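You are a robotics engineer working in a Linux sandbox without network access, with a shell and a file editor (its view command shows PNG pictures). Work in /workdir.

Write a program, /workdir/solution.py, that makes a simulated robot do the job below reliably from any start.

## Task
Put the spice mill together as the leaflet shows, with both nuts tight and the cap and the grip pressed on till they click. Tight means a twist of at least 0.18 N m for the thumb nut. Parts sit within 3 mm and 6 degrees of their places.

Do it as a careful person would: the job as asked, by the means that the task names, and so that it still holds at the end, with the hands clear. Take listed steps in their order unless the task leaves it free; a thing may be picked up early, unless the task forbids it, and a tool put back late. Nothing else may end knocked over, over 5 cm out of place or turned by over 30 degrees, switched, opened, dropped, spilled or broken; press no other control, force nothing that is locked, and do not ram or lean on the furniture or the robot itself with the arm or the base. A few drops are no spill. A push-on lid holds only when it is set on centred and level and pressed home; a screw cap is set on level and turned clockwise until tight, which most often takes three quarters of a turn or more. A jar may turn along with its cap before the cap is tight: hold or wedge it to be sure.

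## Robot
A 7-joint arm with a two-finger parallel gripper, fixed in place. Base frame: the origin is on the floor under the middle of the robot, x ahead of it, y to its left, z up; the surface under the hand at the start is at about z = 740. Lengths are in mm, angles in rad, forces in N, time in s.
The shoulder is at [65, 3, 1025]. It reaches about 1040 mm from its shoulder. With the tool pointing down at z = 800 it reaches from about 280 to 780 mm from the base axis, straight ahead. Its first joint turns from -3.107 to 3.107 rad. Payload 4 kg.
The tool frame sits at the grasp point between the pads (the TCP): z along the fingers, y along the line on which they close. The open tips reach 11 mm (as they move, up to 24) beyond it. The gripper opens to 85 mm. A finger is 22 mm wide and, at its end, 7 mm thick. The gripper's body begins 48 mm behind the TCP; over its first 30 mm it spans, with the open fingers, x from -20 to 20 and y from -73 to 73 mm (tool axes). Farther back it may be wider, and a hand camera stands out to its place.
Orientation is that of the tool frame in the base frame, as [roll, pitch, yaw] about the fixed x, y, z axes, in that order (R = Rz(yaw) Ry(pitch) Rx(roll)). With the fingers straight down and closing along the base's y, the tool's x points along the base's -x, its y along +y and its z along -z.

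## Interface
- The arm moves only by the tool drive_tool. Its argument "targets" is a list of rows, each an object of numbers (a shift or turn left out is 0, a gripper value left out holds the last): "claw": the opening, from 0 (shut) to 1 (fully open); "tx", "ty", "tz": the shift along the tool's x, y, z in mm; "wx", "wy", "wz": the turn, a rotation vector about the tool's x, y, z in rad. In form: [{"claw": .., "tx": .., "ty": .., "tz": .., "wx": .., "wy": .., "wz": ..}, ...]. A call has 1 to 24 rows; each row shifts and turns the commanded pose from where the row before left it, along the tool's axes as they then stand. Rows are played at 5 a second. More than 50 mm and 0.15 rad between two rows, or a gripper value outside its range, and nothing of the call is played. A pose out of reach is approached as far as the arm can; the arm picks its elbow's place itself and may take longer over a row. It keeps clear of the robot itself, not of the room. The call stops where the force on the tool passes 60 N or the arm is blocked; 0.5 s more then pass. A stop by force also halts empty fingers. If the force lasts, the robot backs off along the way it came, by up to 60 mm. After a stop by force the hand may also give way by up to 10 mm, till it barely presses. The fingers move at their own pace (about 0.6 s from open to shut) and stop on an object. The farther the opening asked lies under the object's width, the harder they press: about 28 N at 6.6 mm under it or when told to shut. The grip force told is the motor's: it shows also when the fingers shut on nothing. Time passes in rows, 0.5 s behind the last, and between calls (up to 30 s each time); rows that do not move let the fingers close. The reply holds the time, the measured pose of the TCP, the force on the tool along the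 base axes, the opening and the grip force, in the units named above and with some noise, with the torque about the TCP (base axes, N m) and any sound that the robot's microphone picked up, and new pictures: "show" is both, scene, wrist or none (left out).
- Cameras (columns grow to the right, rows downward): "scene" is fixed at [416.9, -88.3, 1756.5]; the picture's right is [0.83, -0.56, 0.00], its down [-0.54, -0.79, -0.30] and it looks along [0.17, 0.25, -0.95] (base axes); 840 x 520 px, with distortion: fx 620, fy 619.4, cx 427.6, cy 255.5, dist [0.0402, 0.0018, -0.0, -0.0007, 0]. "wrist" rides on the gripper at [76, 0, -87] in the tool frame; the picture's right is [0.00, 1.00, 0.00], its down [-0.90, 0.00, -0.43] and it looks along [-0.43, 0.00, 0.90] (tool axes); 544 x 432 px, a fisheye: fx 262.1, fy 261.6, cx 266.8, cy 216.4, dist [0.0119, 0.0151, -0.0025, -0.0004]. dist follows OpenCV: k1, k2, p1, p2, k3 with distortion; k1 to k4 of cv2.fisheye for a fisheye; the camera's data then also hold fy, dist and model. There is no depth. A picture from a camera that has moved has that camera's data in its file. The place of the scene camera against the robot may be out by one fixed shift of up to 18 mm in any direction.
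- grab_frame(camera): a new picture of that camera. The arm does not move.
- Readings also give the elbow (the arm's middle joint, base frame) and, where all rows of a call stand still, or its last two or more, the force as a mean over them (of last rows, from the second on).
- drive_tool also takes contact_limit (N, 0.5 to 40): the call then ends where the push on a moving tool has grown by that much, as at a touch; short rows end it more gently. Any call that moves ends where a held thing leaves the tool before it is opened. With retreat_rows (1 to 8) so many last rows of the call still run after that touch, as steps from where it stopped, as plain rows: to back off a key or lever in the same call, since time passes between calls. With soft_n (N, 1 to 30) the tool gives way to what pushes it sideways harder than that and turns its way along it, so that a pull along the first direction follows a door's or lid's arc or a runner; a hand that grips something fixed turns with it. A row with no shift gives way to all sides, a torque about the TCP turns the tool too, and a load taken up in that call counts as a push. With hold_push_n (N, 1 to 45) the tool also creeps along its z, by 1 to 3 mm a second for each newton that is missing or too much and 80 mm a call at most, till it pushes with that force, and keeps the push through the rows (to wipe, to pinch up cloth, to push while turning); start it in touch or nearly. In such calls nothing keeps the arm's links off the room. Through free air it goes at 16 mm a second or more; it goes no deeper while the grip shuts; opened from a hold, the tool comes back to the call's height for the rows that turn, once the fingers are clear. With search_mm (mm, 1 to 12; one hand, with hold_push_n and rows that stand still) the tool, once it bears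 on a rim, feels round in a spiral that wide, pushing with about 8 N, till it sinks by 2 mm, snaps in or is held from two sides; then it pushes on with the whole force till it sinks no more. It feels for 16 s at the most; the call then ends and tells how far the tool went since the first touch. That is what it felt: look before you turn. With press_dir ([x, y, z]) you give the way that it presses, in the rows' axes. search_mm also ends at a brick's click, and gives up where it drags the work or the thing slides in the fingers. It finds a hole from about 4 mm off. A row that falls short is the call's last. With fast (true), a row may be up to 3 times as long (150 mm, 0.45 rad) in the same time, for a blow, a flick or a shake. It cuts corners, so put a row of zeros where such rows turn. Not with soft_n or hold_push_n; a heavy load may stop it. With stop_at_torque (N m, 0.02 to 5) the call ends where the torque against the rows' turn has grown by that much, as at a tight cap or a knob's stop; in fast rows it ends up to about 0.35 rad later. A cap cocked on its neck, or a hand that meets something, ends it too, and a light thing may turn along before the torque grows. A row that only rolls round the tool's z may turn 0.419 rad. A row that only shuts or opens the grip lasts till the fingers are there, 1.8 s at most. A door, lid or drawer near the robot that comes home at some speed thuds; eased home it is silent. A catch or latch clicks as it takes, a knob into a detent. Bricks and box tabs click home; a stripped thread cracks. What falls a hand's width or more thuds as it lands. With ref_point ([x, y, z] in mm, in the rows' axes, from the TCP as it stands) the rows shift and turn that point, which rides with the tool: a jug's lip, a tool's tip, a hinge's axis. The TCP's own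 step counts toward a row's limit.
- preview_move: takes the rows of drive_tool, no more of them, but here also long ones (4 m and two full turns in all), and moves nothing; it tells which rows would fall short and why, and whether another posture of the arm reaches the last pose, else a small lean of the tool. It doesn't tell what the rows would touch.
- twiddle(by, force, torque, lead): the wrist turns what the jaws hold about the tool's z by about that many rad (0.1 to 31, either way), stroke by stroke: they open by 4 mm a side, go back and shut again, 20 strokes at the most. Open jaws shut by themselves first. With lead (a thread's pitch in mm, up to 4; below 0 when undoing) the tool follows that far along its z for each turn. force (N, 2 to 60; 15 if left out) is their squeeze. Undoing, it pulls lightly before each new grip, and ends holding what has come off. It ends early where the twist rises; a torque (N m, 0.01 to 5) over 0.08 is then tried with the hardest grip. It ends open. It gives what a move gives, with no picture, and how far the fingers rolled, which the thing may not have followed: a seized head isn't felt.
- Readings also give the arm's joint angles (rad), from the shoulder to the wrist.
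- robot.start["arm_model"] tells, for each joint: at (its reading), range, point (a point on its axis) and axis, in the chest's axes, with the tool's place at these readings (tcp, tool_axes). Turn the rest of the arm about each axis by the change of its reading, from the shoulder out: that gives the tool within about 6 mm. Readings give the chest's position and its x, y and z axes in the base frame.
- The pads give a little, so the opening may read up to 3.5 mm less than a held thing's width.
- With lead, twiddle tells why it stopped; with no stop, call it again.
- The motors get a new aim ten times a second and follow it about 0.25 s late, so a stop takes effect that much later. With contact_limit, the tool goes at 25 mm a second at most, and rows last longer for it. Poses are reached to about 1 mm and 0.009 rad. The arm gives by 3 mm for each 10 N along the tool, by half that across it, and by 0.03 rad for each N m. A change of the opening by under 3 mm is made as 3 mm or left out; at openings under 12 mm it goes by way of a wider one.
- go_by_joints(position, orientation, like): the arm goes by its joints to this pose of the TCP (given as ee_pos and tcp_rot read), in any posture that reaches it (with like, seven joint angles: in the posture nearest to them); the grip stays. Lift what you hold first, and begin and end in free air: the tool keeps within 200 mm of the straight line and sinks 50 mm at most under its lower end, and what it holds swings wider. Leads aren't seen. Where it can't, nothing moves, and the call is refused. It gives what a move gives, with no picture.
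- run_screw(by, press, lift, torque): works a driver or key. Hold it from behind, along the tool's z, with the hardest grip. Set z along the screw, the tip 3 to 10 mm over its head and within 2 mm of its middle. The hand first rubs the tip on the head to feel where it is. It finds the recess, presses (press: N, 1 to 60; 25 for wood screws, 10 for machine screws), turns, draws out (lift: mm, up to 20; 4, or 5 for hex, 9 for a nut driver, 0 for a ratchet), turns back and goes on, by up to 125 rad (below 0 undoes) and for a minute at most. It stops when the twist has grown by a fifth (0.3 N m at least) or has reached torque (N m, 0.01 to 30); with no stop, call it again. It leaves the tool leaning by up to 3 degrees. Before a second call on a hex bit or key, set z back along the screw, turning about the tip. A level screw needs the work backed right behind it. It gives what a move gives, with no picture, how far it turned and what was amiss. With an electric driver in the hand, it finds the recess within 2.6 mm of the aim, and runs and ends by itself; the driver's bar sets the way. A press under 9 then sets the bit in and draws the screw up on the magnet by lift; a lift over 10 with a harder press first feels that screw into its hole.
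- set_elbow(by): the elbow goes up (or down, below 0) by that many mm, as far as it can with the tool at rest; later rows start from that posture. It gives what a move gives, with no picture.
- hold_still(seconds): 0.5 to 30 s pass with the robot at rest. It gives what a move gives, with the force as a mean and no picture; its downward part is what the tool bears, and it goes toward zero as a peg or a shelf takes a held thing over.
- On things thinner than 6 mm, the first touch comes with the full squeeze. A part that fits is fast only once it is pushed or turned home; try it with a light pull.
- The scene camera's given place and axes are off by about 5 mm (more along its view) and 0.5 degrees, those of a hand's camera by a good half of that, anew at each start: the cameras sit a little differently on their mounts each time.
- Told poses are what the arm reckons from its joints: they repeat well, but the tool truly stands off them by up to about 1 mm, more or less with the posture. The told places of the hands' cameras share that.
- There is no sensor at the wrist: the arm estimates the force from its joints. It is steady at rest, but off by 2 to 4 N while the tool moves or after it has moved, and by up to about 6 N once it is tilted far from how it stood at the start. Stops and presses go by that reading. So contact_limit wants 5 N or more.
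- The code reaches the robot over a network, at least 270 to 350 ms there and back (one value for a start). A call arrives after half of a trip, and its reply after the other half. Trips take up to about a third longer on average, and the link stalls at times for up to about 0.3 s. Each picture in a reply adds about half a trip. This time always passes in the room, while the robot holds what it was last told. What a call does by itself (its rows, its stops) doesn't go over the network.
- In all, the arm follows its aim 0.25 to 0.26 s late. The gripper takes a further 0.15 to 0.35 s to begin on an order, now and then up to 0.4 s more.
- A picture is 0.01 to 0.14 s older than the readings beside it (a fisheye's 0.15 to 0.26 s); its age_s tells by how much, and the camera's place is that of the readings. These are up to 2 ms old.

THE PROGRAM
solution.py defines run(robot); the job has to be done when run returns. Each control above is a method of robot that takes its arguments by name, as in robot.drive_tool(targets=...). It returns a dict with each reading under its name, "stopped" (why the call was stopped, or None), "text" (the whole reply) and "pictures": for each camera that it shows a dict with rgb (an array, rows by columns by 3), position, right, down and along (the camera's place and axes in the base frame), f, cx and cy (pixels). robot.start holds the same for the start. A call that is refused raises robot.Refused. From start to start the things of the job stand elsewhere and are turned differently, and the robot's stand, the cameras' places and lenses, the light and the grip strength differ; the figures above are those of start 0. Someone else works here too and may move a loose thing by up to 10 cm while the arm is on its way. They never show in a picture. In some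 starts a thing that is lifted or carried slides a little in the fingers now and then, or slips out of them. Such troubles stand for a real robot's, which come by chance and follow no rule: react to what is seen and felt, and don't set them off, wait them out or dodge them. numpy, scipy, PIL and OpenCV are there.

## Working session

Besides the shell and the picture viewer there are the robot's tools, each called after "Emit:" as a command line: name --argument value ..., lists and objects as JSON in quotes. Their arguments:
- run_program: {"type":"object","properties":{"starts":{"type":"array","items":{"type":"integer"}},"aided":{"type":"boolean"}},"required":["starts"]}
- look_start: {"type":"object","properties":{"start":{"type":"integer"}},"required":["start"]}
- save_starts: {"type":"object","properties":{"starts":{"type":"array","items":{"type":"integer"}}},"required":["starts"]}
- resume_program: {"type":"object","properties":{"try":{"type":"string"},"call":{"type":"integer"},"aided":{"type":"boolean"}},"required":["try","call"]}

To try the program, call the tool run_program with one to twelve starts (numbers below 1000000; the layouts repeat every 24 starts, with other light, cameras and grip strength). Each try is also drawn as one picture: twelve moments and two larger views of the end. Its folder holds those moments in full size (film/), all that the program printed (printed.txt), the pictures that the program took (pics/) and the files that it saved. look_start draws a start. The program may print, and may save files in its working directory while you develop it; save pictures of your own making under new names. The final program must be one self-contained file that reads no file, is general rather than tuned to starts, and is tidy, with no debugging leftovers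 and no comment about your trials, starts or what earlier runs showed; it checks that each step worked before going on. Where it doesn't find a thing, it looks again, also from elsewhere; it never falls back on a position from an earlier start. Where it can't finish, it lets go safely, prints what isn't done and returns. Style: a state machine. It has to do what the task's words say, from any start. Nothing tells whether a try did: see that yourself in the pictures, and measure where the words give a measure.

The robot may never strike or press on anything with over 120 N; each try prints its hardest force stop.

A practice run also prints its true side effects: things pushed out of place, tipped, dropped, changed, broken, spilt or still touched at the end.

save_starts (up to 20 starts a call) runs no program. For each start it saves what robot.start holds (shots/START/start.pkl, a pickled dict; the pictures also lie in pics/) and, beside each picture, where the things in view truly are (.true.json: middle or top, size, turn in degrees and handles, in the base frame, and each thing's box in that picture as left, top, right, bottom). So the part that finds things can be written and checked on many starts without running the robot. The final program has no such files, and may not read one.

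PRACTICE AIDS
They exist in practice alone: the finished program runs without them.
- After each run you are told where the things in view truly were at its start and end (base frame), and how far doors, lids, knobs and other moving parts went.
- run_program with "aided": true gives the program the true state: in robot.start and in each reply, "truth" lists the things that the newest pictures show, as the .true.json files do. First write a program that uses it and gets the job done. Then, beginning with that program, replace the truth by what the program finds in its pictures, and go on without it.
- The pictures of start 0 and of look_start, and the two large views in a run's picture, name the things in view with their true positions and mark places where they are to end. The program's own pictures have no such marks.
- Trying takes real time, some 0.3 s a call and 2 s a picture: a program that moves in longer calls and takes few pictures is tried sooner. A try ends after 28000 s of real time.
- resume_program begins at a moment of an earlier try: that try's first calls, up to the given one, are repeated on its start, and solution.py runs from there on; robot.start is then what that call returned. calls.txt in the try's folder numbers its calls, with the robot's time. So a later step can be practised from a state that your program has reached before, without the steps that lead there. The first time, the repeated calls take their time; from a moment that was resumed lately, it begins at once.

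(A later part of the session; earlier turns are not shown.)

```bash
cd /workdir/dev; cat job.py
```

```text
# ---------------------------------------------------------------- the job

# A step of the leaflet: the part, its seat on the body, the length of its straight way in, how far above the seat
# it stops until it is screwed or pressed home, the part that guides it, and the point of that part which it meets.
Step = collections.namedtuple('Step', 'name kind seat way_in proud guide mouth', defaults=(0, 'body', None))
SPINDLE_TIP = (0, 0, 112)
CAP_TOP = 182.7
STEPS = [
    Step('body', 'body', None, 0),
    Step('spice catcher', 'drawer', (0, -3, 13.8), 52),
    Step('deck', 'deck', (0, 0, 69.8), 34),
    Step('grinding ring', 'ring', (0, 0, 71.8), 10, 0, 'deck', (0, 0, 12)),
    Step('spindle', 'spindle', (0, 0, 56), 36),
    Step('hopper', 'hopper', (0, 0, 91.8), 85, 0, 'spindle', SPINDLE_TIP),
    Step('first thumb nut', 'nut', (-STUD, 0, 95.7), 8, 6),
    Step('second thumb nut', 'nut', (STUD, 0, 95.7), 8, 6),
    Step('hopper cover', 'cover', (0, 0, 135.8), 41, 0, 'spindle', SPINDLE_TIP),
    Step('red collar', 'collar', (0, 0, 145.8), 31, 0, 'spindle', SPINDLE_TIP),
    Step('crank arm', 'arm', (0, 0, 155.8), 21, 0, 'spindle', SPINDLE_TIP),
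    Step('spindle cap', 'cap', (0, 0, 165.7), 11, 3, 'spindle', SPINDLE_TIP),
    Step('crank grip', 'grip', (CRANK, 0, 165.7), 13, 6, 'arm', (CRANK, 0, 19)),
]
SEARCH_ORDER = ['body', 'deck', 'hopper', 'drawer', 'ring', 'cover', 'arm', 'spindle', 'grip', 'nut', 'collar', 'cap']
STEEPEST = {'body': 0.0, 'nut': 0.0, 'cap': 0.31, 'grip': 0.31, 'spindle': 0.9}
# How a part is pushed in: the force, how far past its seat the tool aims, and how short of the seat is near enough.
PUSHES = {'drawer': (7, 0, 1.5), 'nut': (7, 3, 6), 'cap': (9, 3.5, 2), 'grip': (7, 0, 2)}
# A nut that is held wider than this is held on the crests of its knurl, and would roll off them.
KNURL_CRESTS, KNURL_PITCH = 24.8, math.pi / 6
# How far beside the stud a nut is set, try by try, until it takes the thread.
NUDGES = [(0, 0, 0), (0, -0.8, 0), (0, 0.8, 0), (-0.8, 0, 0), (0.8, 0, 0)]
TIGHT, TIGHTEN_TO = 0.18, 0.3
SURE = 0.38
MOST_SETBACKS, MOST_PICKS = 6, 9


class State(enum.Enum):
    ORIENT = enum.auto()
    SURVEY = enum.auto()
    CALIBRATE = enum.auto()
    LOCATE = enum.auto()
    EXAMINE = enum.auto()
    PICK = enum.auto()
    SET_DOWN = enum.auto()
    AIM = enum.auto()
    INSERT = enum.auto()
    THREAD = enum.auto()
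    SCREW = enum.auto()
    PRESS = enum.auto()
    PINCH = enum.auto()
    CHECK = enum.auto()
    RECOVER = enum.auto()
    GIVE_UP = enum.auto()
    FINISH = enum.auto()
    DONE = enum.auto()


FASTENING = {'cap': State.PRESS, 'grip': State.PINCH}


class Job:
    """The state machine. Each state is the method of the same name, which returns the next state."""

    def __init__(self, robot):
        self.robot, self.arm, self.bench = robot, Arm(robot), Bench()
        self.state, self.failed, self.calibrated = State.ORIENT, None, False
        self.setbacks, self.picks, self.misses = (collections.Counter() for _ in range(3))
        self.last_seen, self.origin = None, None
        self.part, self.plan, self.held, self.staging = None, None, None, False
        self.place, self.seat, self.views, self.square = None, None, [], 0.0
        self.tight = False

    def run(self):
        while self.state is not State.DONE:
            trace(self)
            try:
                self.state = getattr(self, self.state.name.lower())()
            except (Setback, self.robot.Refused) as setback:
                print(f'{self.step.name}: {setback}')
                trace('SETBACK', setback)
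                self.setbacks[self.step] += 1
                self.failed = self.state
                self.state = State.RECOVER if self.setbacks[self.step] <= MOST_SETBACKS else State.GIVE_UP

    # ------------------------------------------------------------ what is known

    @property
    def step(self):
        return STEPS[min(len(self.bench.mill), len(STEPS) - 1)]

    @property
    def body(self):
        return self.bench.mill[0].pose

    @property
    def way(self):
        """The direction in which the step's part goes in."""
        return self.body.R[:, 1] if self.step.kind == 'drawer' else -UP

    @property
    def lift(self):
        """How high the step's part is raised off the table; the spindle stands in a socket."""
        return 38 if self.step.kind == 'spindle' else 28

    @property
    def clicked(self):
        """Whether the step's part has snapped on; the cap pops when it comes off again."""
        heard = self.arm.heard
        return heard['snap'] > (0 if self.step.kind == 'grip' else heard['pop'])

    @property
    def fast(self):
        """Whether the step's part has been fastened, if it needs to be."""
        return {'nut': self.tight, 'cap': self.clicked, 'grip': self.clicked}.get(self.step.kind, True)

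    def missing(self):
        wanted = collections.Counter(step.kind for step in STEPS)
        wanted.subtract(t.kind for t in self.bench.things())
        return [kind for kind in SEARCH_ORDER for _ in range(wanted[kind])]

    def load(self, tool=None):
        return Thing(self.step.kind, (tool or self.arm.pose) @ self.held)

    def holding(self):
        return self.held is not None and self.arm.reading['opening'] > self.plan.grasp.hold.width - 5

    def insist_on_load(self):
        if not self.holding():
            raise Setback('it has slipped out of the fingers')

    # ------------------------------------------------------------ moving about

    def travel(self, goal, **options):
        """Go to a pose over whatever stands in between; a load is kept as low as it can be."""
        arm, bench = self.arm, self.bench
        points = bench.points()
        bulks = [(hand_shape(85 if self.held is None else arm.opening), Pose())]
        if self.held is not None:
            shape = SHAPES[self.step.kind]
            bulks.append((Boxes(shape.lo, shape.hi), self.held))

        def raised(pose, z):
            return arm.drawn_in(pose.shifted(UP * (z - pose.p[2])))

        def clear_height(pose, lowest):
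            return next((z for z in lowest + np.arange(0, 300, 12)
                         if all(bench.room(bulk, raised(pose, z) @ place, points) > 11 for bulk, place in bulks)),
                        lowest + 300)

        line = [arm.aim] + arm.path([arm.aim, raised(goal, arm.aim.p[2])], 22)
        ends = arm.aim.p[2], goal.p[2]
        z = np.array([clear_height(pose, max(ends) if self.held is None else min(ends)) for pose in line])
        z[0], z[-1] = max(z[0], ends[0]), max(z[-1], ends[1])
        z = np.max([z, np.r_[z[1:], z[-1]], np.r_[z[0], z[:-1]]], axis=0)
        z = np.minimum(np.maximum.accumulate(z), np.maximum.accumulate(z[::-1])[::-1])
        if self.held is None:
            line, z = [line[0], line[-1]], [z.max()] * 2
        corners = [arm.aim] + [raised(pose, height) for pose, height in zip(line, z)] + [goal]
        arm.run([arm.drawn_in(pose) for pose in arm.path(corners, 45 if self.held is None else 25)], **options)

    def look_from(self, pose, opening=None):
        self.travel(pose, opening=opening, still=2, show='wrist')
        return self.arm.view()

    def vantage(self, target, distances, towards, roll=0.0):
        """A picture of a target from the first of the given distances and leans that is in reach and has room."""
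        arm, points = self.arm, self.bench.points()
        poses = [arm.viewpoint(target, distance, np.cross(toward, UP), roll) for distance in distances for toward in towards]
        clear = (p for p in poses if arm.reaches(p) and self.bench.room(hand_shape(85), p, points) > 19)
        pose = next(clear, None)
        return pose and self.look_from(pose, 85 if self.held is None else None)

    def overview(self, place):
        """A picture from well above a place on the table."""
        arm = self.arm
        out = level(arm.azimuth(place))
        target = np.array([*place[:2], TABLE]) - 70 * out
        return (self.vantage(target, (285, 320, 360), [lean * out for lean in (0.44, 0.2, 0.0, 0.6)])
                or self.look_from(arm.drawn_in(arm.viewpoint(target, 380, np.zeros(3), 0.0)), 85))

    def release(self):
        """Let go of the part and draw the hand back for a picture."""
        arm = self.arm
        self.part, self.held = self.load(), None
        self.bench.loose.insert(0, self.part)
        arm.grip(self.plan.opening)
        arm.go(backed_off(arm.aim, 45), step=15, still=2, show='wrist')

    def depth_in_mill(self, part):
        """How far a part has to be drawn back along its way in to be clear of the mill."""
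        if self.place is None:
            return 0.0
        off = part.pose.p - (self.body @ self.place).p
        return max(off @ self.way + self.step.way_in + 8, 0.0) * (np.linalg.norm(np.cross(off, self.way)) < 15)

    def withdraw(self):
        arm, depth = self.arm, self.depth_in_mill(self.load())
        if depth:
            arm.follow(arm.path([arm.aim, arm.aim.shifted(-self.way * depth)], 5))

    def draw_back(self):
        """Take the hand, and the part if it still holds it, out of where it has stopped."""
        arm = self.arm
        arm.follow([], still=2)
        if self.holding():
            self.withdraw()
        else:
            if self.held is not None:
                self.last_seen, self.held = arm.pose.p, None
            if self.plan and arm.opening < self.plan.opening:
                arm.grip(self.plan.opening)
            arm.follow(arm.path([arm.aim, arm.drawn_in(backed_off(arm.aim, 40))], 10), still=1)
        if arm.twisted:
            arm.rise(TABLE + 290)
            arm.straighten(arm.azimuth(arm.aim.p))

    def put_back(self):
        """Change the plan to laying the part where it came from."""
        self.plan, self.staging = self.plan._replace(goal=self.origin), True
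        return State.SET_DOWN

    # ------------------------------------------------------------ states

    def orient(self):
        """Find the trays with either camera and take an elbow-up posture between them."""
        arm, bench = self.arm, self.bench
        views = [View(self.robot.start['pictures']['scene']), arm.view()]
        for aside in (0.0, -0.9, 0.9, 0.0):
            for kind, view in itertools.product(('teal tray', 'blue tray'), views):
                found = Bench().search(view, kind, rests(kind), arm.shoulder, 880)
                if found and found.match > (bench.trays[kind].match if kind in bench.trays else 0.2):
                    bench.trays[kind] = found
            trace('trays', [(t.pose.p, t.match) for t in bench.trays.values()])
            if len(bench.trays) == 2:
                arm.straighten(arm.azimuth(bench.frame.p))
                return State.SURVEY
            arm.straighten(aside)
            views = [View(self.robot.grab_frame(camera='scene')['pictures']['scene']),
                     self.look_from(arm.posed(arm.aim.p + 150 * level(aside), np.cross(0.4 * level(aside), UP), 0.0))]
        raise Setback('the trays are not in sight')

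    def survey(self):
        """Look over the table until every part that is still loose has been seen."""
        bench = self.bench
        teal, blue = bench.trays['teal tray'], bench.trays['blue tray']
        further = list(bench.frame([[x, y, 0] for x in (-250, -20) for y in (-480, -240, 0, 240, 480)]))
        if self.calibrated:
            further.sort(key=lambda p: np.linalg.norm(p - self.last_seen))
            rounds = [[p] for p in [self.last_seen] + further]
        else:
            further.sort(key=lambda p: np.linalg.norm(p - blue.pose.p))
            rounds = [[teal.pose.p, bench.frame.p, blue.pose.p]] + [[p] for p in further[1:]]
        for number, spots in enumerate(rounds):
            views = [self.overview(p) for p in spots]
            self.views += views * (not self.calibrated)
            if len(views) > 1:
                for rough, view in ((teal, views[0]), (blue, views[2])):
                    bench.trays[rough.kind] = bench.search(view, rough.kind, rests(rough.kind), rough.middle, 80) or rough
            for kind in self.missing():
                ways = rests(kind) if self.calibrated else rests(kind)[:2 if kind == 'grip' else 1]
                fits = [bench.search(view, kind, ways, view.place.p, 280) for view in views]
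                best = max(filter(None, fits), key=lambda t: t.match, default=None)
                trace('search', kind, best and (best.middle, best.match, best.pose.tilt))
                if best and best.match > (0.28 if self.calibrated and kind == self.step.kind else SURE):
                    bench.loose.append(best)
            wanted = [kind for kind in self.missing() if kind == self.step.kind or number < 3]
            if not wanted:
                return State.LOCATE if self.calibrated else State.CALIBRATE
        raise Setback('it is nowhere in sight')

    def calibrate(self):
        """Look at the body from all sides, to tell its front from its back and to place the camera on its mount."""
        arm, bench = self.arm, self.bench
        body = next(t for t in bench.loose if t.kind == 'body')
        others, target = bench.things(but=body), body.pose((0, 0, 55))
        out = level(arm.azimuth(target))
        side = np.cross(UP, out)
        inward = body.pose.R[:, 1] * math.copysign(1, body.pose.R[:, 1] @ out)
        round_trip = [(-2.2, -0.3 * out), (-1.2, 0.3 * side), (0.0, 0.45 * out), (1.2, -0.3 * side), (2.2, 0.15 * out),
                      (np.clip(wrap(heading(-inward) - heading(out)), -2.1, 2.1), 0.25 * inward)]
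        views = [self.vantage(target, (195, 220, 250), [toward + extra * out for extra in (0, 0.15, 0.3, 0.5)], roll)
                 for roll, toward in sorted(round_trip, key=lambda stop: stop[0])]
        views = [view for view in views if view]
        arm.mount, found = fit_mount(views, body.at(upright([*body.pose.p[:2], TABLE], body.pose.yaw)), others)
        if not faces_right_way(views, found):
            arm.mount, found = fit_mount(views, found.at(found.pose.turned(UP * math.pi)), others)
        trace('mount', len(views), arm.mount.p, turn_of(arm.mount.R) * 1000, found.pose.p, math.degrees(found.pose.yaw), found.match)
        if found.match < SURE:
            bench.loose = others
            raise Setback('it is not where it was seen')
        for view in self.views:
            view.place = view.told @ arm.mount

        def view_of(thing):
            return min(self.views, key=lambda view: np.linalg.norm(view.place.p - thing.middle))

        def refit(thing):
            thing = resting(thing.kind, thing.pose.R, thing.middle, bench.floor_at(thing.middle))
            better = spot(view_of(thing), [thing], 8, keep=1)[0]
            return better if better.match > 0.25 else thing

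        bench.trays = {kind: fit_outline(view_of(t), t.at(upright([*t.pose.p[:2], TABLE], t.pose.yaw)))
                       for kind, t in bench.trays.items()}
        bench.loose = [found] + [refit(t) for t in others]
< truncated lines 306-509 >
...return fit([view], mill[0], (3, 3, 0.2, 0.001, 0.001, 0.03), mill[1:] + list(hiders))

        found = refit(bench.mill)
        trace('mill', found.pose.p, found.pose.p - self.body.p, math.degrees(found.pose.yaw - self.body.yaw), found.match)
        if found.match < 0.45:
            top = bench.mill[2 if len(bench.mill) > 2 else 0]
            seeds = [t for x, y in itertools.product(range(-100, 101, 50), repeat=2)
                     for t in headings(view, top.at(top.pose.shifted((x, y, 0))), 0.8)]
            found = max([found] + [refit(shifted(top, t)) for t in spot(view, seeds, 30, hiders)], key=lambda t: t.match)
            trace('mill again', found.pose.p, found.match)
        if found.match < 0.3:
            raise Setback('the mill cannot be made out')
        moved = np.linalg.norm(found.points - bench.mill[0].points, axis=1).max()
        bench.mill = shifted(bench.mill[0], found)
        return moved

    def set_down(self):
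        """Put the part on the table: the body where the work is done, any other part to take it up anew."""
        arm, bench, kind = self.arm, self.bench, self.step.kind
        goal = self.plan.goal
        self.see_load(self.look_from(goal.shifted(UP * self.lift) @ self.held.inv()))
        tool = goal @ self.held.inv()
        arm.go(tool.shifted(UP * 12), step=10, still=1)
        short = arm.feel(tool.shifted(-UP * 6), 8 if kind != 'body' else 12, 1.2, enough=8)
        trace('down', short, arm.reading['ft_force'])
        self.release()
        placed = self.part
        placed.pose = resting(kind, goal.R, placed.middle, bench.floor_at(placed.middle)).pose
        if kind != 'body':
            return State.LOCATE
        bench.forget(placed)
        found = spot(arm.view(), [placed], 10, bench.things())[0]
        trace('body', found.pose.p, found.pose.p - placed.pose.p, found.match)
        if found.match < SURE:
            raise Setback('it is not where it was put')
        bench.mill.append(found)
        return State.LOCATE

    def aim(self):
        """Bring the part beside its seat and measure both in one picture."""
        bench, step = self.bench, self.step
        aside = UP * 12 if step.kind == 'drawer' else self.body.R[:, 1] * -50
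        hover = (self.body @ self.place).shifted(aside - self.way * (step.way_in + 12))
        view = self.look_from(hover @ self.held.inv())
        self.see_load(view)
        if self.see_mill(view, self.load(view.tool)) > 8:
            raise Setback('the mill has been moved')
        if step.kind == 'nut' and (self.held.tilt < math.pi - 0.06 or np.linalg.norm(self.held.p[:2]) > 2.5):
            return self.put_back()
        self.seat = self.body @ self.place
        if step.guide != 'body':
            index = next(k for k, t in enumerate(bench.mill) if t.kind == step.guide)
            guide = bench.mill[index]
            slack = (0.4, 0.4, 0.3, 0.015, 0.015, 0.01) if step.guide == 'spindle' else (1, 1, 0.3, 0.005, 0.005, 0.05)
            found = fit([view], guide, slack, bench.things(but=guide) + [self.load(view.tool)], pivot=guide.pose.p)
            offset = (found.pose(step.mouth) - self.seat.p) * (1, 1, 0)
            trace('guide', self.body.inv()(found.pose(step.mouth)), math.degrees(found.pose.yaw - self.body.yaw), found.match)
            if found.match > 0.25:
                bench.mill[index] = found
                self.seat = self.seat.shifted(offset)
        return State.INSERT

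    def insert(self):
        """Bring the part to the mouth of its way in, push it in and let go."""
        arm, step, way = self.arm, self.step, self.way
        aside = UP * (step.kind == 'drawer') + self.body.R @ NUDGES[self.misses[step] % len(NUDGES)]
        tool = self.seat.shifted(aside - way * step.proud) @ self.held.inv()
        left = step.way_in - step.proud
        if arm.feel(tool.shifted(-way * (left + 12)), 9, 10) > 8 or not arm.approach(tool, way, (left + 7, left + 2)):
            raise Setback('something is in its way')
        if step.kind in ('hopper', 'spindle'):
            arm.approach(tool, way, (15,))
        self.push_in(tool)
        if step.kind == 'nut':
            return State.THREAD
        if step.kind == 'arm':
            self.turn_crank()
        if step.kind == 'grip' and arm.heard['pop']:
            self.push_in(arm.aim.shifted(way * 7))
        self.release()
        return FASTENING.get(step.kind, State.CHECK)

    def push_in(self, tool):
        """Feel along the way in until the tool is at a pose; where the part bears on a rim, feel round for the hole."""
        arm, way, left = self.arm, self.way, math.inf
        force, beyond, enough = PUSHES.get(self.step.kind, (9, 3.5, 3.5))
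        for tries in itertools.count():
            before, left = left, arm.feel(tool.shifted(way * beyond), force, 2.0, beyond + enough) - beyond
            trace('in', left, self.body.inv()(self.load().pose.p), arm.reading['ft_force'], arm.reading['stopped'])
            self.insist_on_load()
            if left < enough:
                return
            if tries == 3 or before - left < 1.5:
                raise Setback('it does not go in')
            self.feel_round()
            tool = arm.aim.shifted(way * ((tool.p - arm.aim.p) @ way))
            if (tool.p - arm.aim.p) @ way < enough:
                return

    def feel_round(self):
        arm = self.arm
        arm.call('drive_tool', targets=[STILL] * 3, hold_push_n=7, search_mm=4, press_dir=(arm.aim.R.T @ self.way).tolist())
        trace('search', arm.reading['text'][arm.reading['text'].find('the tool went'):], self.body.inv()(self.load().pose.p))

    def turn_crank(self):
        """Turn the arm to where the leaflet shows it, and a little beyond first, for the play on the square."""
        arm, hub = self.arm, self.load().pose.p
        off = wrap(self.body.yaw - self.load().pose.yaw)
        if abs(off) > 0.03:
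            start = arm.aim.shifted(UP * 0.5)
            angles = np.r_[np.linspace(0, off + math.copysign(0.14, off), 12), off]
            arm.run([start.turned(UP * a, hub) for a in angles], still=1)
        self.seat = upright(self.seat.p, self.body.yaw)

    def thread(self):
        """Turn the nut on by the wrist, and make sure by a light pull that it has taken the thread."""
        arm = self.arm
        arm.call('drive_tool', targets=[{'wz': 0.25}] * 4, hold_push_n=6, ref_point=self.held.p.tolist())
        height = arm.pose.p[2]
        for rise in [6.0] + [1.5] * 6:
            arm.go(arm.aim.shifted(UP * rise), step=1.6, still=3)
            trace('pull', arm.reading['mean force'], arm.pose.p[2] - height)
            self.insist_on_load()
            if arm.reading['mean force'][2] < -5.5:
                arm.go(arm.aim.shifted(-UP * 2.5))
                return State.SCREW
            if arm.pose.p[2] > height + 2.5:
                break
        arm.go(arm.aim.shifted(UP * 10), step=5, still=2)
        self.misses[self.step] += 1
        if self.misses[self.step] % len(NUDGES) == 0:
            raise Setback('it does not take the thread')
        return State.AIM

    def screw(self):
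        """Run the nut down its stud until the twist is well above what counts as tight."""
        arm, twist, slips = self.arm, 0.0, 0
        for _ in range(7):
            arm.call('twiddle', by=31, force=15, torque=TIGHTEN_TO, lead=1.0)
            trace('twiddle', arm.reading['text'][arm.reading['text'].find('fingers rolled'):], self.body.inv()(self.load().pose.p))
            stopped = arm.reading['stopped'] or ''
            slipped = re.search(r'at about ([\d.]+) N m', stopped)
            slips += bool(slipped)
            twist = max(twist, float(slipped[1]) if slipped else TIGHTEN_TO * ('torque' in stopped))
            if twist > 1.4 * TIGHT or slips == 3 or stopped and not slipped:
                break
        self.tight = twist > TIGHT
        arm.unwind()
        self.release()
        return State.CHECK

    def press(self):
        """Press the cap down with the shut fingertips until it clicks."""
        arm = self.arm
        cap = next(t for t in self.bench.mill + [Thing('cap', self.seat)] if t.kind == 'cap')
        top = self.body((0, 0, CAP_TOP)) * UP + cap.pose.p * (1, 1, 0)
        tool = arm.posed(top + UP * tip_reach(0), np.zeros(3), arm.lean_and_roll(arm.aim)[1])
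        self.travel(tool.shifted(UP * 40))
        arm.go(tool.shifted(UP * 20), opening=0, still=5)
        if not arm.approach(tool, -UP, (12,)):
            raise Setback('something is in the way of the fingers')
        short = arm.feel(tool.shifted(-UP * 4), 7, 1.5, 20) - 4
        trace('touch', short, arm.reading['ft_force'], arm.heard)
        for force in (20, 30, 40):
            if not self.clicked:
                arm.call('drive_tool', targets=[STILL] * 10, hold_push_n=force)
                trace('press', force, arm.pose.p - tool.p, arm.reading['mean force'], arm.heard)
        arm.go(arm.aim.shifted(UP * 25), step=6, still=2)
        arm.go(tool.shifted(UP * 35), opening=60, still=4, show='wrist')
        return State.FINISH if cap in self.bench.mill else State.CHECK

    def pinch(self):
        """Squeeze the grip onto the crank from the side, since a push from above would lever the cap off."""
        arm, bench, opening = self.arm, self.bench, 70
        middle, points = self.seat((0, 0, 11.5)), bench.points()
        approaches = [level(arm.azimuth(middle) + side * a) for a in (0.8, 1.0, 0.6, 1.2, 0.4) for side in (1, -1)]
        tools = [Pose(middle - 10 * z, np.array([np.cross(y, z), y, z]).T) for z in approaches for y in (UP, -UP)]
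        tools = [tool for tool in tools if abs(arm.lean_and_roll(tool)[1]) < math.pi / 2
                 and all(arm.reaches(p) and bench.room(hand_shape(opening), p, points) > 5
                         for p in (tool, backed_off(tool, 35), backed_off(tool, 70)))]
        if not tools:
            raise Setback('there is no room to pinch it')
        tool = tools[0]
        self.travel(backed_off(tool, 70), opening=opening, still=2, show='wrist')
        trace('side', arm.lean_and_roll(tool), arm.reading['joint angles'], arm.reading['elbow'], turn_of(arm.pose.R @ tool.R.T))
        if not arm.approach(tool, tool.R[:, 2], (35, 8, 0)):
            raise Setback('something is in the way of the fingers')
        for squeezed in (52, 0):
            arm.grip(squeezed)
        arm.run([], still=3, show='both')
        trace('pinched', arm.reading['opening'], arm.reading['grip_force'], arm.reading['ft_force'], arm.pose.p - tool.p, arm.heard)
        arm.grip(opening)
        arm.go(backed_off(tool, 45), step=12, still=2, show='wrist')
        return State.CHECK

    def check(self):
        """See whether the part sits in its place, sticks on its way there, or is gone."""
        bench, step = self.bench, self.step
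        seated = Thing(step.kind, self.seat)
        view = None
        if step.kind == 'drawer':
            view = self.vantage(seated.pose((0, -35, 20)), (180, 210, 240), [a * self.way for a in (0.85, 0.7)])
        if step.kind == 'grip':
            view = self.vantage(seated.middle, (170, 200, 240), [a * self.body.R[:, 1] for a in (0, 0.2)])
        view = view or self.arm.view()
        bench.forget(self.part)
        before = self.body
        self.see_mill(view, seated)
        if np.linalg.norm(self.body.p - before.p) > 3:
            self.seat = self.body @ before.inv() @ self.seat
        fits = [fit([view], seated.at(self.seat.shifted(-self.way * out)), (0.8, 0.8, 0.8, 0.03, 0.03, 0.03), bench.mill)
                for out in np.arange(0, step.way_in + 4, 3)]
        found = max(fits, key=lambda t: t.match + 0.05 * (t is fits[0]))
        trace('check', self.body.inv()(found.pose.p), math.degrees(found.pose.tilt), math.degrees(found.pose.yaw - self.body.yaw), found.match, [t.match for t in fits[:6]])
        if step.proud and self.fast and (found.match < 0.45 or step.kind != 'nut'):
            return self.judge(seated)
        if found.match < SURE:
            self.part, self.last_seen = None, self.seat.p
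            bench.loose.insert(0, seated)
            raise Setback('it cannot be made out in its place')
        return self.judge(found)

    def judge(self, part):
        """Count a part that was seen at its seat to the mill if it is home there."""
        bench, kind = self.bench, self.step.kind
        out = (self.seat.p - part.pose.p) @ self.way
        askew = abs(wrap(part.pose.yaw - self.seat.yaw, math.pi)) * (kind in ('drawer', 'deck', 'hopper'))
        if not self.fast or out > (4 if kind == 'arm' else 3) or part.pose.tilt > 0.11 or askew > 0.06:
            self.part = part
            bench.loose.insert(0, part)
            raise Setback('it is not home')
        if kind not in ('spindle', 'arm'):
            part = part.at(upright([*part.pose.p[:2], self.seat.p[2]], part.pose.yaw))
        bench.mill.append(part)
        cap_is_off = kind == 'grip' and self.arm.heard['pop']
        self.place, self.seat, self.tight, self.arm.heard = None, None, False, collections.Counter()
        return State.PRESS if cap_is_off else State.LOCATE if len(bench.mill) < len(STEPS) else State.FINISH

    def recover(self):
        """Draw back from whatever went wrong and choose where to go on."""
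        bench, step = self.bench, self.step
        self.draw_back()
        if self.holding():
            if self.staging:
                return State.SET_DOWN
            return self.put_back() if self.setbacks[step] % 2 == 0 and step.kind != 'spindle' else State.AIM
        if len(bench.mill) == len(STEPS):
            return State.PRESS if self.failed is State.PRESS else State.FINISH
        if self.failed in (State.INSERT, State.THREAD, State.SCREW, State.PRESS, State.PINCH):
            return State.CHECK
        if self.failed in (State.CHECK, State.EXAMINE) and self.part in bench.loose:
            return FASTENING.get(step.kind, State.PICK)
        return State.ORIENT if len(bench.trays) < 2 else State.LOCATE if self.calibrated else State.SURVEY

    def give_up(self):
        """Put down what is held, take the hand clear and tell what is not done."""
        arm = self.arm
        with contextlib.suppress(Setback, self.robot.Refused):
            self.draw_back()
            if self.holding():
                self.put_back()
                self.set_down()
        with contextlib.suppress(self.robot.Refused):
            if self.holding():
                arm.follow(arm.path([arm.aim, arm.aim.shifted(-UP * 250)], 11), contact_limit=8)
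                arm.grip(self.plan.opening)
            arm.rise(TABLE + 290)
        print('Not done:', ', '.join(step.name for step in STEPS[len(self.bench.mill):]) or 'spindle cap')
        return State.DONE

    def finish(self):
        """Take the hand well clear and look the mill over."""
        view = self.overview(self.body.p)
        return State.DONE


def run(robot):
    Job(robot).run()
```

```bash
cd /workdir/dev; sed -n 303,512p job.py
```

```text
        bench.trays = {kind: fit_outline(view_of(t), t.at(upright([*t.pose.p[:2], TABLE], t.pose.yaw)))
                       for kind, t in bench.trays.items()}
        bench.loose = [found] + [refit(t) for t in others]
        trace('bench', [(t.kind, t.middle, round(t.match, 2)) for t in [*bench.trays.values(), *bench.loose]])
        self.calibrated, self.views = True, []
        return State.LOCATE

    def workplaces(self, body):
        """Free places for the body within easy reach, its front towards the robot; the best first."""
        arm, bench = self.arm, self.bench
        footprint = Boxes([(-95, -55, 0), (-60, -135, 0)], [(95, 55, 200), (60, -55, 200)])
        rims = np.vstack([t.pose(t.shape.edge_points) for t in bench.trays.values()])
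        parts = np.vstack([t.points for t in bench.things(but=body)])
        places = []
        for x, y, askew in itertools.product(range(-280, -60, 15), range(-120, 121, 15), (0, -0.3, 0.3)):
            p = bench.frame((x, y, 0))
            radius = np.linalg.norm((p - arm.shoulder)[:2])
            places.append((abs(radius - 500) + 0.3 * abs(y) + 150 * abs(askew),
                           upright(p, arm.azimuth(p) - math.pi / 2 + askew)))
        free = ([pose] for _, pose in sorted(places, key=lambda place: place[0])
                if footprint.gap(pose.inv()(rims)) > 15 and footprint.gap(pose.inv()(parts), 40) > 35)
        return itertools.islice(free, 40)

    def staging_spots(self, part):
        """A few free spots near a part where it can be put down and taken up again."""
        bench = self.bench
        points = bench.points(but=part)[:, :2]
        spots = []
        for p in sorted(bench.grid(part.middle, 450, 25), key=lambda p: np.linalg.norm(p - part.middle)):
            x, y, _ = bench.frame.inv()(p)
            if (420 < np.linalg.norm((p - self.arm.shoulder)[:2]) < 620 and x > -310 and abs(y) < 400
                    and all(np.linalg.norm(p - q) > 90 for q in spots)
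                    and np.linalg.norm(points - p[:2], axis=1).min() > part.shape.radius + 35):
                spots.append(p)
        return spots[:4]

    def staging_poses(self, part):
        """For each free spot the poses in which a part can stand there; then those in which it can lie more handily."""
        kind, standing, lying = part.kind, [], []
        for p in self.staging_spots(part):
            yaws = part.pose.yaw + np.arange(24) * math.pi / 12
            standing.append([resting(kind, turn(UP * yaw), p, p[2]).pose for yaw in yaws])
            R = part.pose.R if part.pose.tilt < 2.4 else turn([0, math.pi / 2, 0])
            turns = [turn(UP * (self.arm.azimuth(p) + a - heading(R[:, 2]))) @ R for a in (-2.0, 2.0)]
            drop = 6 * (part.pose.tilt > 2.4)
            lying.append([pose for R in turns for pose in alike(kind, resting(kind, R, p, p[2] + drop).pose)])
        return standing * (kind != 'spindle') + lying * (part.pose.tilt > 0.6)

    def choose_plan(self, part):
        """Plan to take a part straight to its seat, else to stand it up nearer, else to lay it down more handily."""
        kind = part.kind
        yaws = (self.square, self.square - math.copysign(math.pi / 2, self.square)) if kind == 'arm' else (0,)
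        for yaw in yaws * (kind != 'body'):
            seats = alike(kind, self.body @ upright(self.step.seat, yaw))
            plan = plan_move(self.arm, self.bench, part, seats, STEEPEST.get(kind, 0.6) + 0.02, HOLDS[kind])
            if plan:
                return plan, False
        for goals in self.workplaces(part) if kind == 'body' else self.staging_poses(part):
            holds = HOLDS[kind] + SPARE_HOLDS.get(kind, [])
            plan = plan_move(self.arm, self.bench, part, goals, 0.6 if kind == 'body' else 0.75, holds)
            if plan:
                return plan, True
        raise Setback('there is no way to take it')

    def locate(self):
        """Find the step's part exactly, from just above where the fingers will take it."""
        bench = self.bench
        part = next((t for t in bench.loose if t.kind == self.step.kind), None)
        if part is None:
            return State.SURVEY
        if part.kind == 'arm':
            self.read_square()
        if self.setbacks[self.step]:
            return State.EXAMINE
        self.last_seen = part.middle
        for _ in range(3):
            self.plan, self.staging = self.choose_plan(part)
            view = self.look_from(backed_off(self.plan.grasp.tool, 55), 85)
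            bench.forget(part)
            found = spot(view, [part] + headings(view, part, 0.3), 12, bench.things())[0]
            if 0.6 < found.pose.tilt < 2.5:
                found = fit([view], found, (20, 20, 0.8, 0.1, 0.1, 0.5), bench.things())
            elif part.kind == 'spindle':
                found.pose = upright(found.pose.p, bench.trays['teal tray'].pose.yaw)
            trace('close', found.middle, found.middle - part.middle, math.degrees(found.pose.yaw), math.degrees(found.pose.tilt), found.match)
            if found.match < 0.45:
                raise Setback('it is not clearly where it was')
            bench.loose.insert(0, found)
            if np.linalg.norm(found.middle - part.middle) < 6:
                self.part = found
                return State.PICK
            part = found
        raise Setback('it does not stay in one place')

    def examine(self):
        """Look from three sides at a part that has fallen or been moved, and may lie askew on something."""
        bench = self.bench
        part = next(t for t in bench.loose if t.kind == self.step.kind)
        out, near = level(self.arm.azimuth(part.middle)), 150 + 0.5 * part.shape.radius
        views = [self.vantage(part.middle, (near, near + 30, near + 70), [a * out for a in leans], roll)
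                 for roll, leans in ((-1.5, (0, 0.25, 0.5, 0.8)), (0, (0, 0.2, 0.7, 0.9)), (1.5, (0, 0.25, 0.5, 0.8)))]
        views = [view for view in views if view] or [self.overview(part.middle)]
        bench.forget(part)
        guesses = [[part] + headings(view, part, 0.5) + bench.sightings(view, part.kind, rests(part.kind), part.middle, 45) for view in views]
        found = fit_askew(views, guesses, bench.things())
        trace('examined', len(views), found.middle, found.middle - part.middle, math.degrees(found.pose.yaw), math.degrees(found.pose.tilt), found.match)
        if found.match * ramp(np.mean([paint_match(view, found, bench.things()) for view in views]), 0, 0.5) < SURE:
            bench.false_leads.append(part.middle)
            raise Setback('it is not where it seemed to be')
        if self.seat and np.linalg.norm(found.pose.p - self.seat.p) < 5:
            return self.judge(found)
        self.part, self.last_seen = found, found.middle
        bench.loose.insert(0, found)
        return State.PICK

    def pick(self):
        arm, bench, part = self.arm, self.bench, self.part
        self.picks[self.step] += 1
        if self.picks[self.step] > MOST_PICKS:
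            return State.GIVE_UP
        self.plan, self.staging = self.choose_plan(part)
        grasp, opening, _ = self.plan
        trace('grasp', grasp.tool.p, arm.lean_and_roll(grasp.tool), opening, self.staging, arm.lean_and_roll(self.plan.goal @ grasp.held.inv()))
        self.travel(backed_off(grasp.tool, 45), opening=opening, still=1)
        if not arm.approach(grasp.tool, grasp.tool.R[:, 2], (8, 0)):
            raise Setback('something is in the way of the fingers')
        bench.forget(part)
        arm.grip(0)
        if part.kind == 'nut' and abs(part.pose.R[2, 2]) > 0.9 and arm.reading['opening'] > KNURL_CRESTS:
            arm.grip(opening)
            turned = grasp.tool.turned(UP * KNURL_PITCH / 2, part.middle)
            arm.go(arm.aim.turned(UP * KNURL_PITCH / 2, part.middle), still=1)
            arm.grip(0)
            grasp = grasp._replace(tool=turned)
        error = grasp.tool.R.T @ (grasp.tool.p - arm.pose.p) * (1, 0, 1)
        trace('closed', error, arm.reading['opening'], arm.reading['grip_force'], arm.reading['ft_force'])
        if not -5 < arm.reading['opening'] - grasp.hold.width < 2.5:
            raise Setback('the fingers did not close on it')
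        self.held, bench.false_leads = grasp.held.shifted(error), []
        if self.depth_in_mill(part):
            if part.kind == 'nut':
                return State.SCREW
            self.withdraw()
        else:
            self.origin = part.pose
            arm.go(arm.drawn_in(arm.aim.shifted(UP * self.lift)), step=10)
        if self.staging:
            return State.SET_DOWN
        self.place = self.body.inv() @ self.plan.goal
        return State.AIM

    def see_load(self, view):
        """Measure how the part sits in the fingers. A small round part rides up a little as they squeeze it; a part
        that has slid has gone downwards or tipped."""
        self.insist_on_load()
        expected, y = self.load(view.tool), view.tool.R[:, 1]
        pinch = view.tool((0, 0, tip_reach(self.arm.opening) - self.plan.grasp.hold.depth))
        down = unit(y * y[2] - UP)
        axes = np.array([np.cross(y, down), y, down]).T
        risen, play = ((0,), (1.0, 0.8, 0.12)) if self.step.kind in REPEATS else ((-0.6, -2), (0.5, 0.8, 1.2))

        def slid(pose, sunk=0.0, tipped=0.0, aside=0.0):
            return pose.turned(y * tipped, pinch).shifted(axes @ (aside, 0, sunk))

        def refit(pose, slack=(*play, 0.008, 0.012, 0.008)):
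            return fit([view], expected.at(pose), slack, axes=axes, pivot=pinch)

        def merit(thing):
            sideways, _, sunk = ((thing.pose @ expected.pose.inv())(pinch) - pinch) @ axes
            return thing.match - min(0.03 * sideways ** 2, 0.12) - 0.03 * (not -2.8 < sunk < 0.6)

        def beside(thing):
            tips = (-0.1, -0.05, 0.05, 0.1) if thing.kind in REPEATS else ()
            spins = np.arange(-6, 7) * 0.04 if thing.kind == 'hopper' else ()
            return ([slid(thing.pose, sunk) for sunk in (-1.5, 1.5)] + [slid(thing.pose, tipped=a) for a in tips]
                    + [thing.pose @ upright((0, 0, 0), a) for a in spins])

        seeds = ([slid(expected.pose, sunk) for sunk in (*risen, 1.5, 3, 5, 7.5)]
                 + [slid(expected.pose, aside=aside) for aside in (-1.6, 1.6)])
        found = climb(max(map(refit, seeds), key=merit), beside, refit, merit, 0.04)
        if merit(found) < 0.45:
            seeds = [slid(expected.pose, sunk, tipped) for sunk in (0, 3, 6, 9, 13) for tipped in np.arange(-7, 8) * 0.08]
            seeds = sorted(seeds, key=lambda pose: -slide(view, expected.at(pose), 2)[0])[:6]
            other = max((refit(pose, (2, 0.6, 1, 0.02, 0.08, 0.02)) for pose in seeds), key=merit)
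            found = other if merit(other) > merit(found) + 0.05 else found
        trace('load', view.tool.R.T @ (found.middle - expected.middle), view.tool.R.T @ turn_of(found.pose.R @ expected.pose.R.T), found.match)
        if found.match < 0.25:
            raise Setback('it cannot be made out in the fingers')
        self.held = view.tool.inv() @ found.pose

    def read_square(self):
        """Look straight down on the spindle to see how its square is turned."""
        R = self.arm.posed(self.body.p, np.zeros(3), 0.0).R
        view = self.look_from(Pose(self.body((0, 0, 235)) - R @ LENS, R), 85)
        collar = fit([view], self.bench.mill[-1], (2, 2, 0.1, 0.001, 0.001, 0.001), reaches=(10, 6, 3, 2))
        self.square = wrap(square_heading(view, collar.pose((0, 0, 17))) - self.body.yaw, math.pi / 2)
        trace('square', math.degrees(self.square), collar.match)

    def see_mill(self, view, *hiders):
        """Measure where the body stands and move the parts on it along; if it has been moved, find it again."""
        bench = self.bench

        def shifted(old, new):
            return [t.at(new.pose @ old.pose.inv() @ t.pose) for t in bench.mill]

        def refit(mill):
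            return fit([view], mill[0], (3, 3, 0.2, 0.001, 0.001, 0.03), mill[1:] + list(hiders))

        found = refit(bench.mill)
        trace('mill', found.pose.p, found.pose.p - self.body.p, math.degrees(found.pose.yaw - self.body.yaw), found.match)
```

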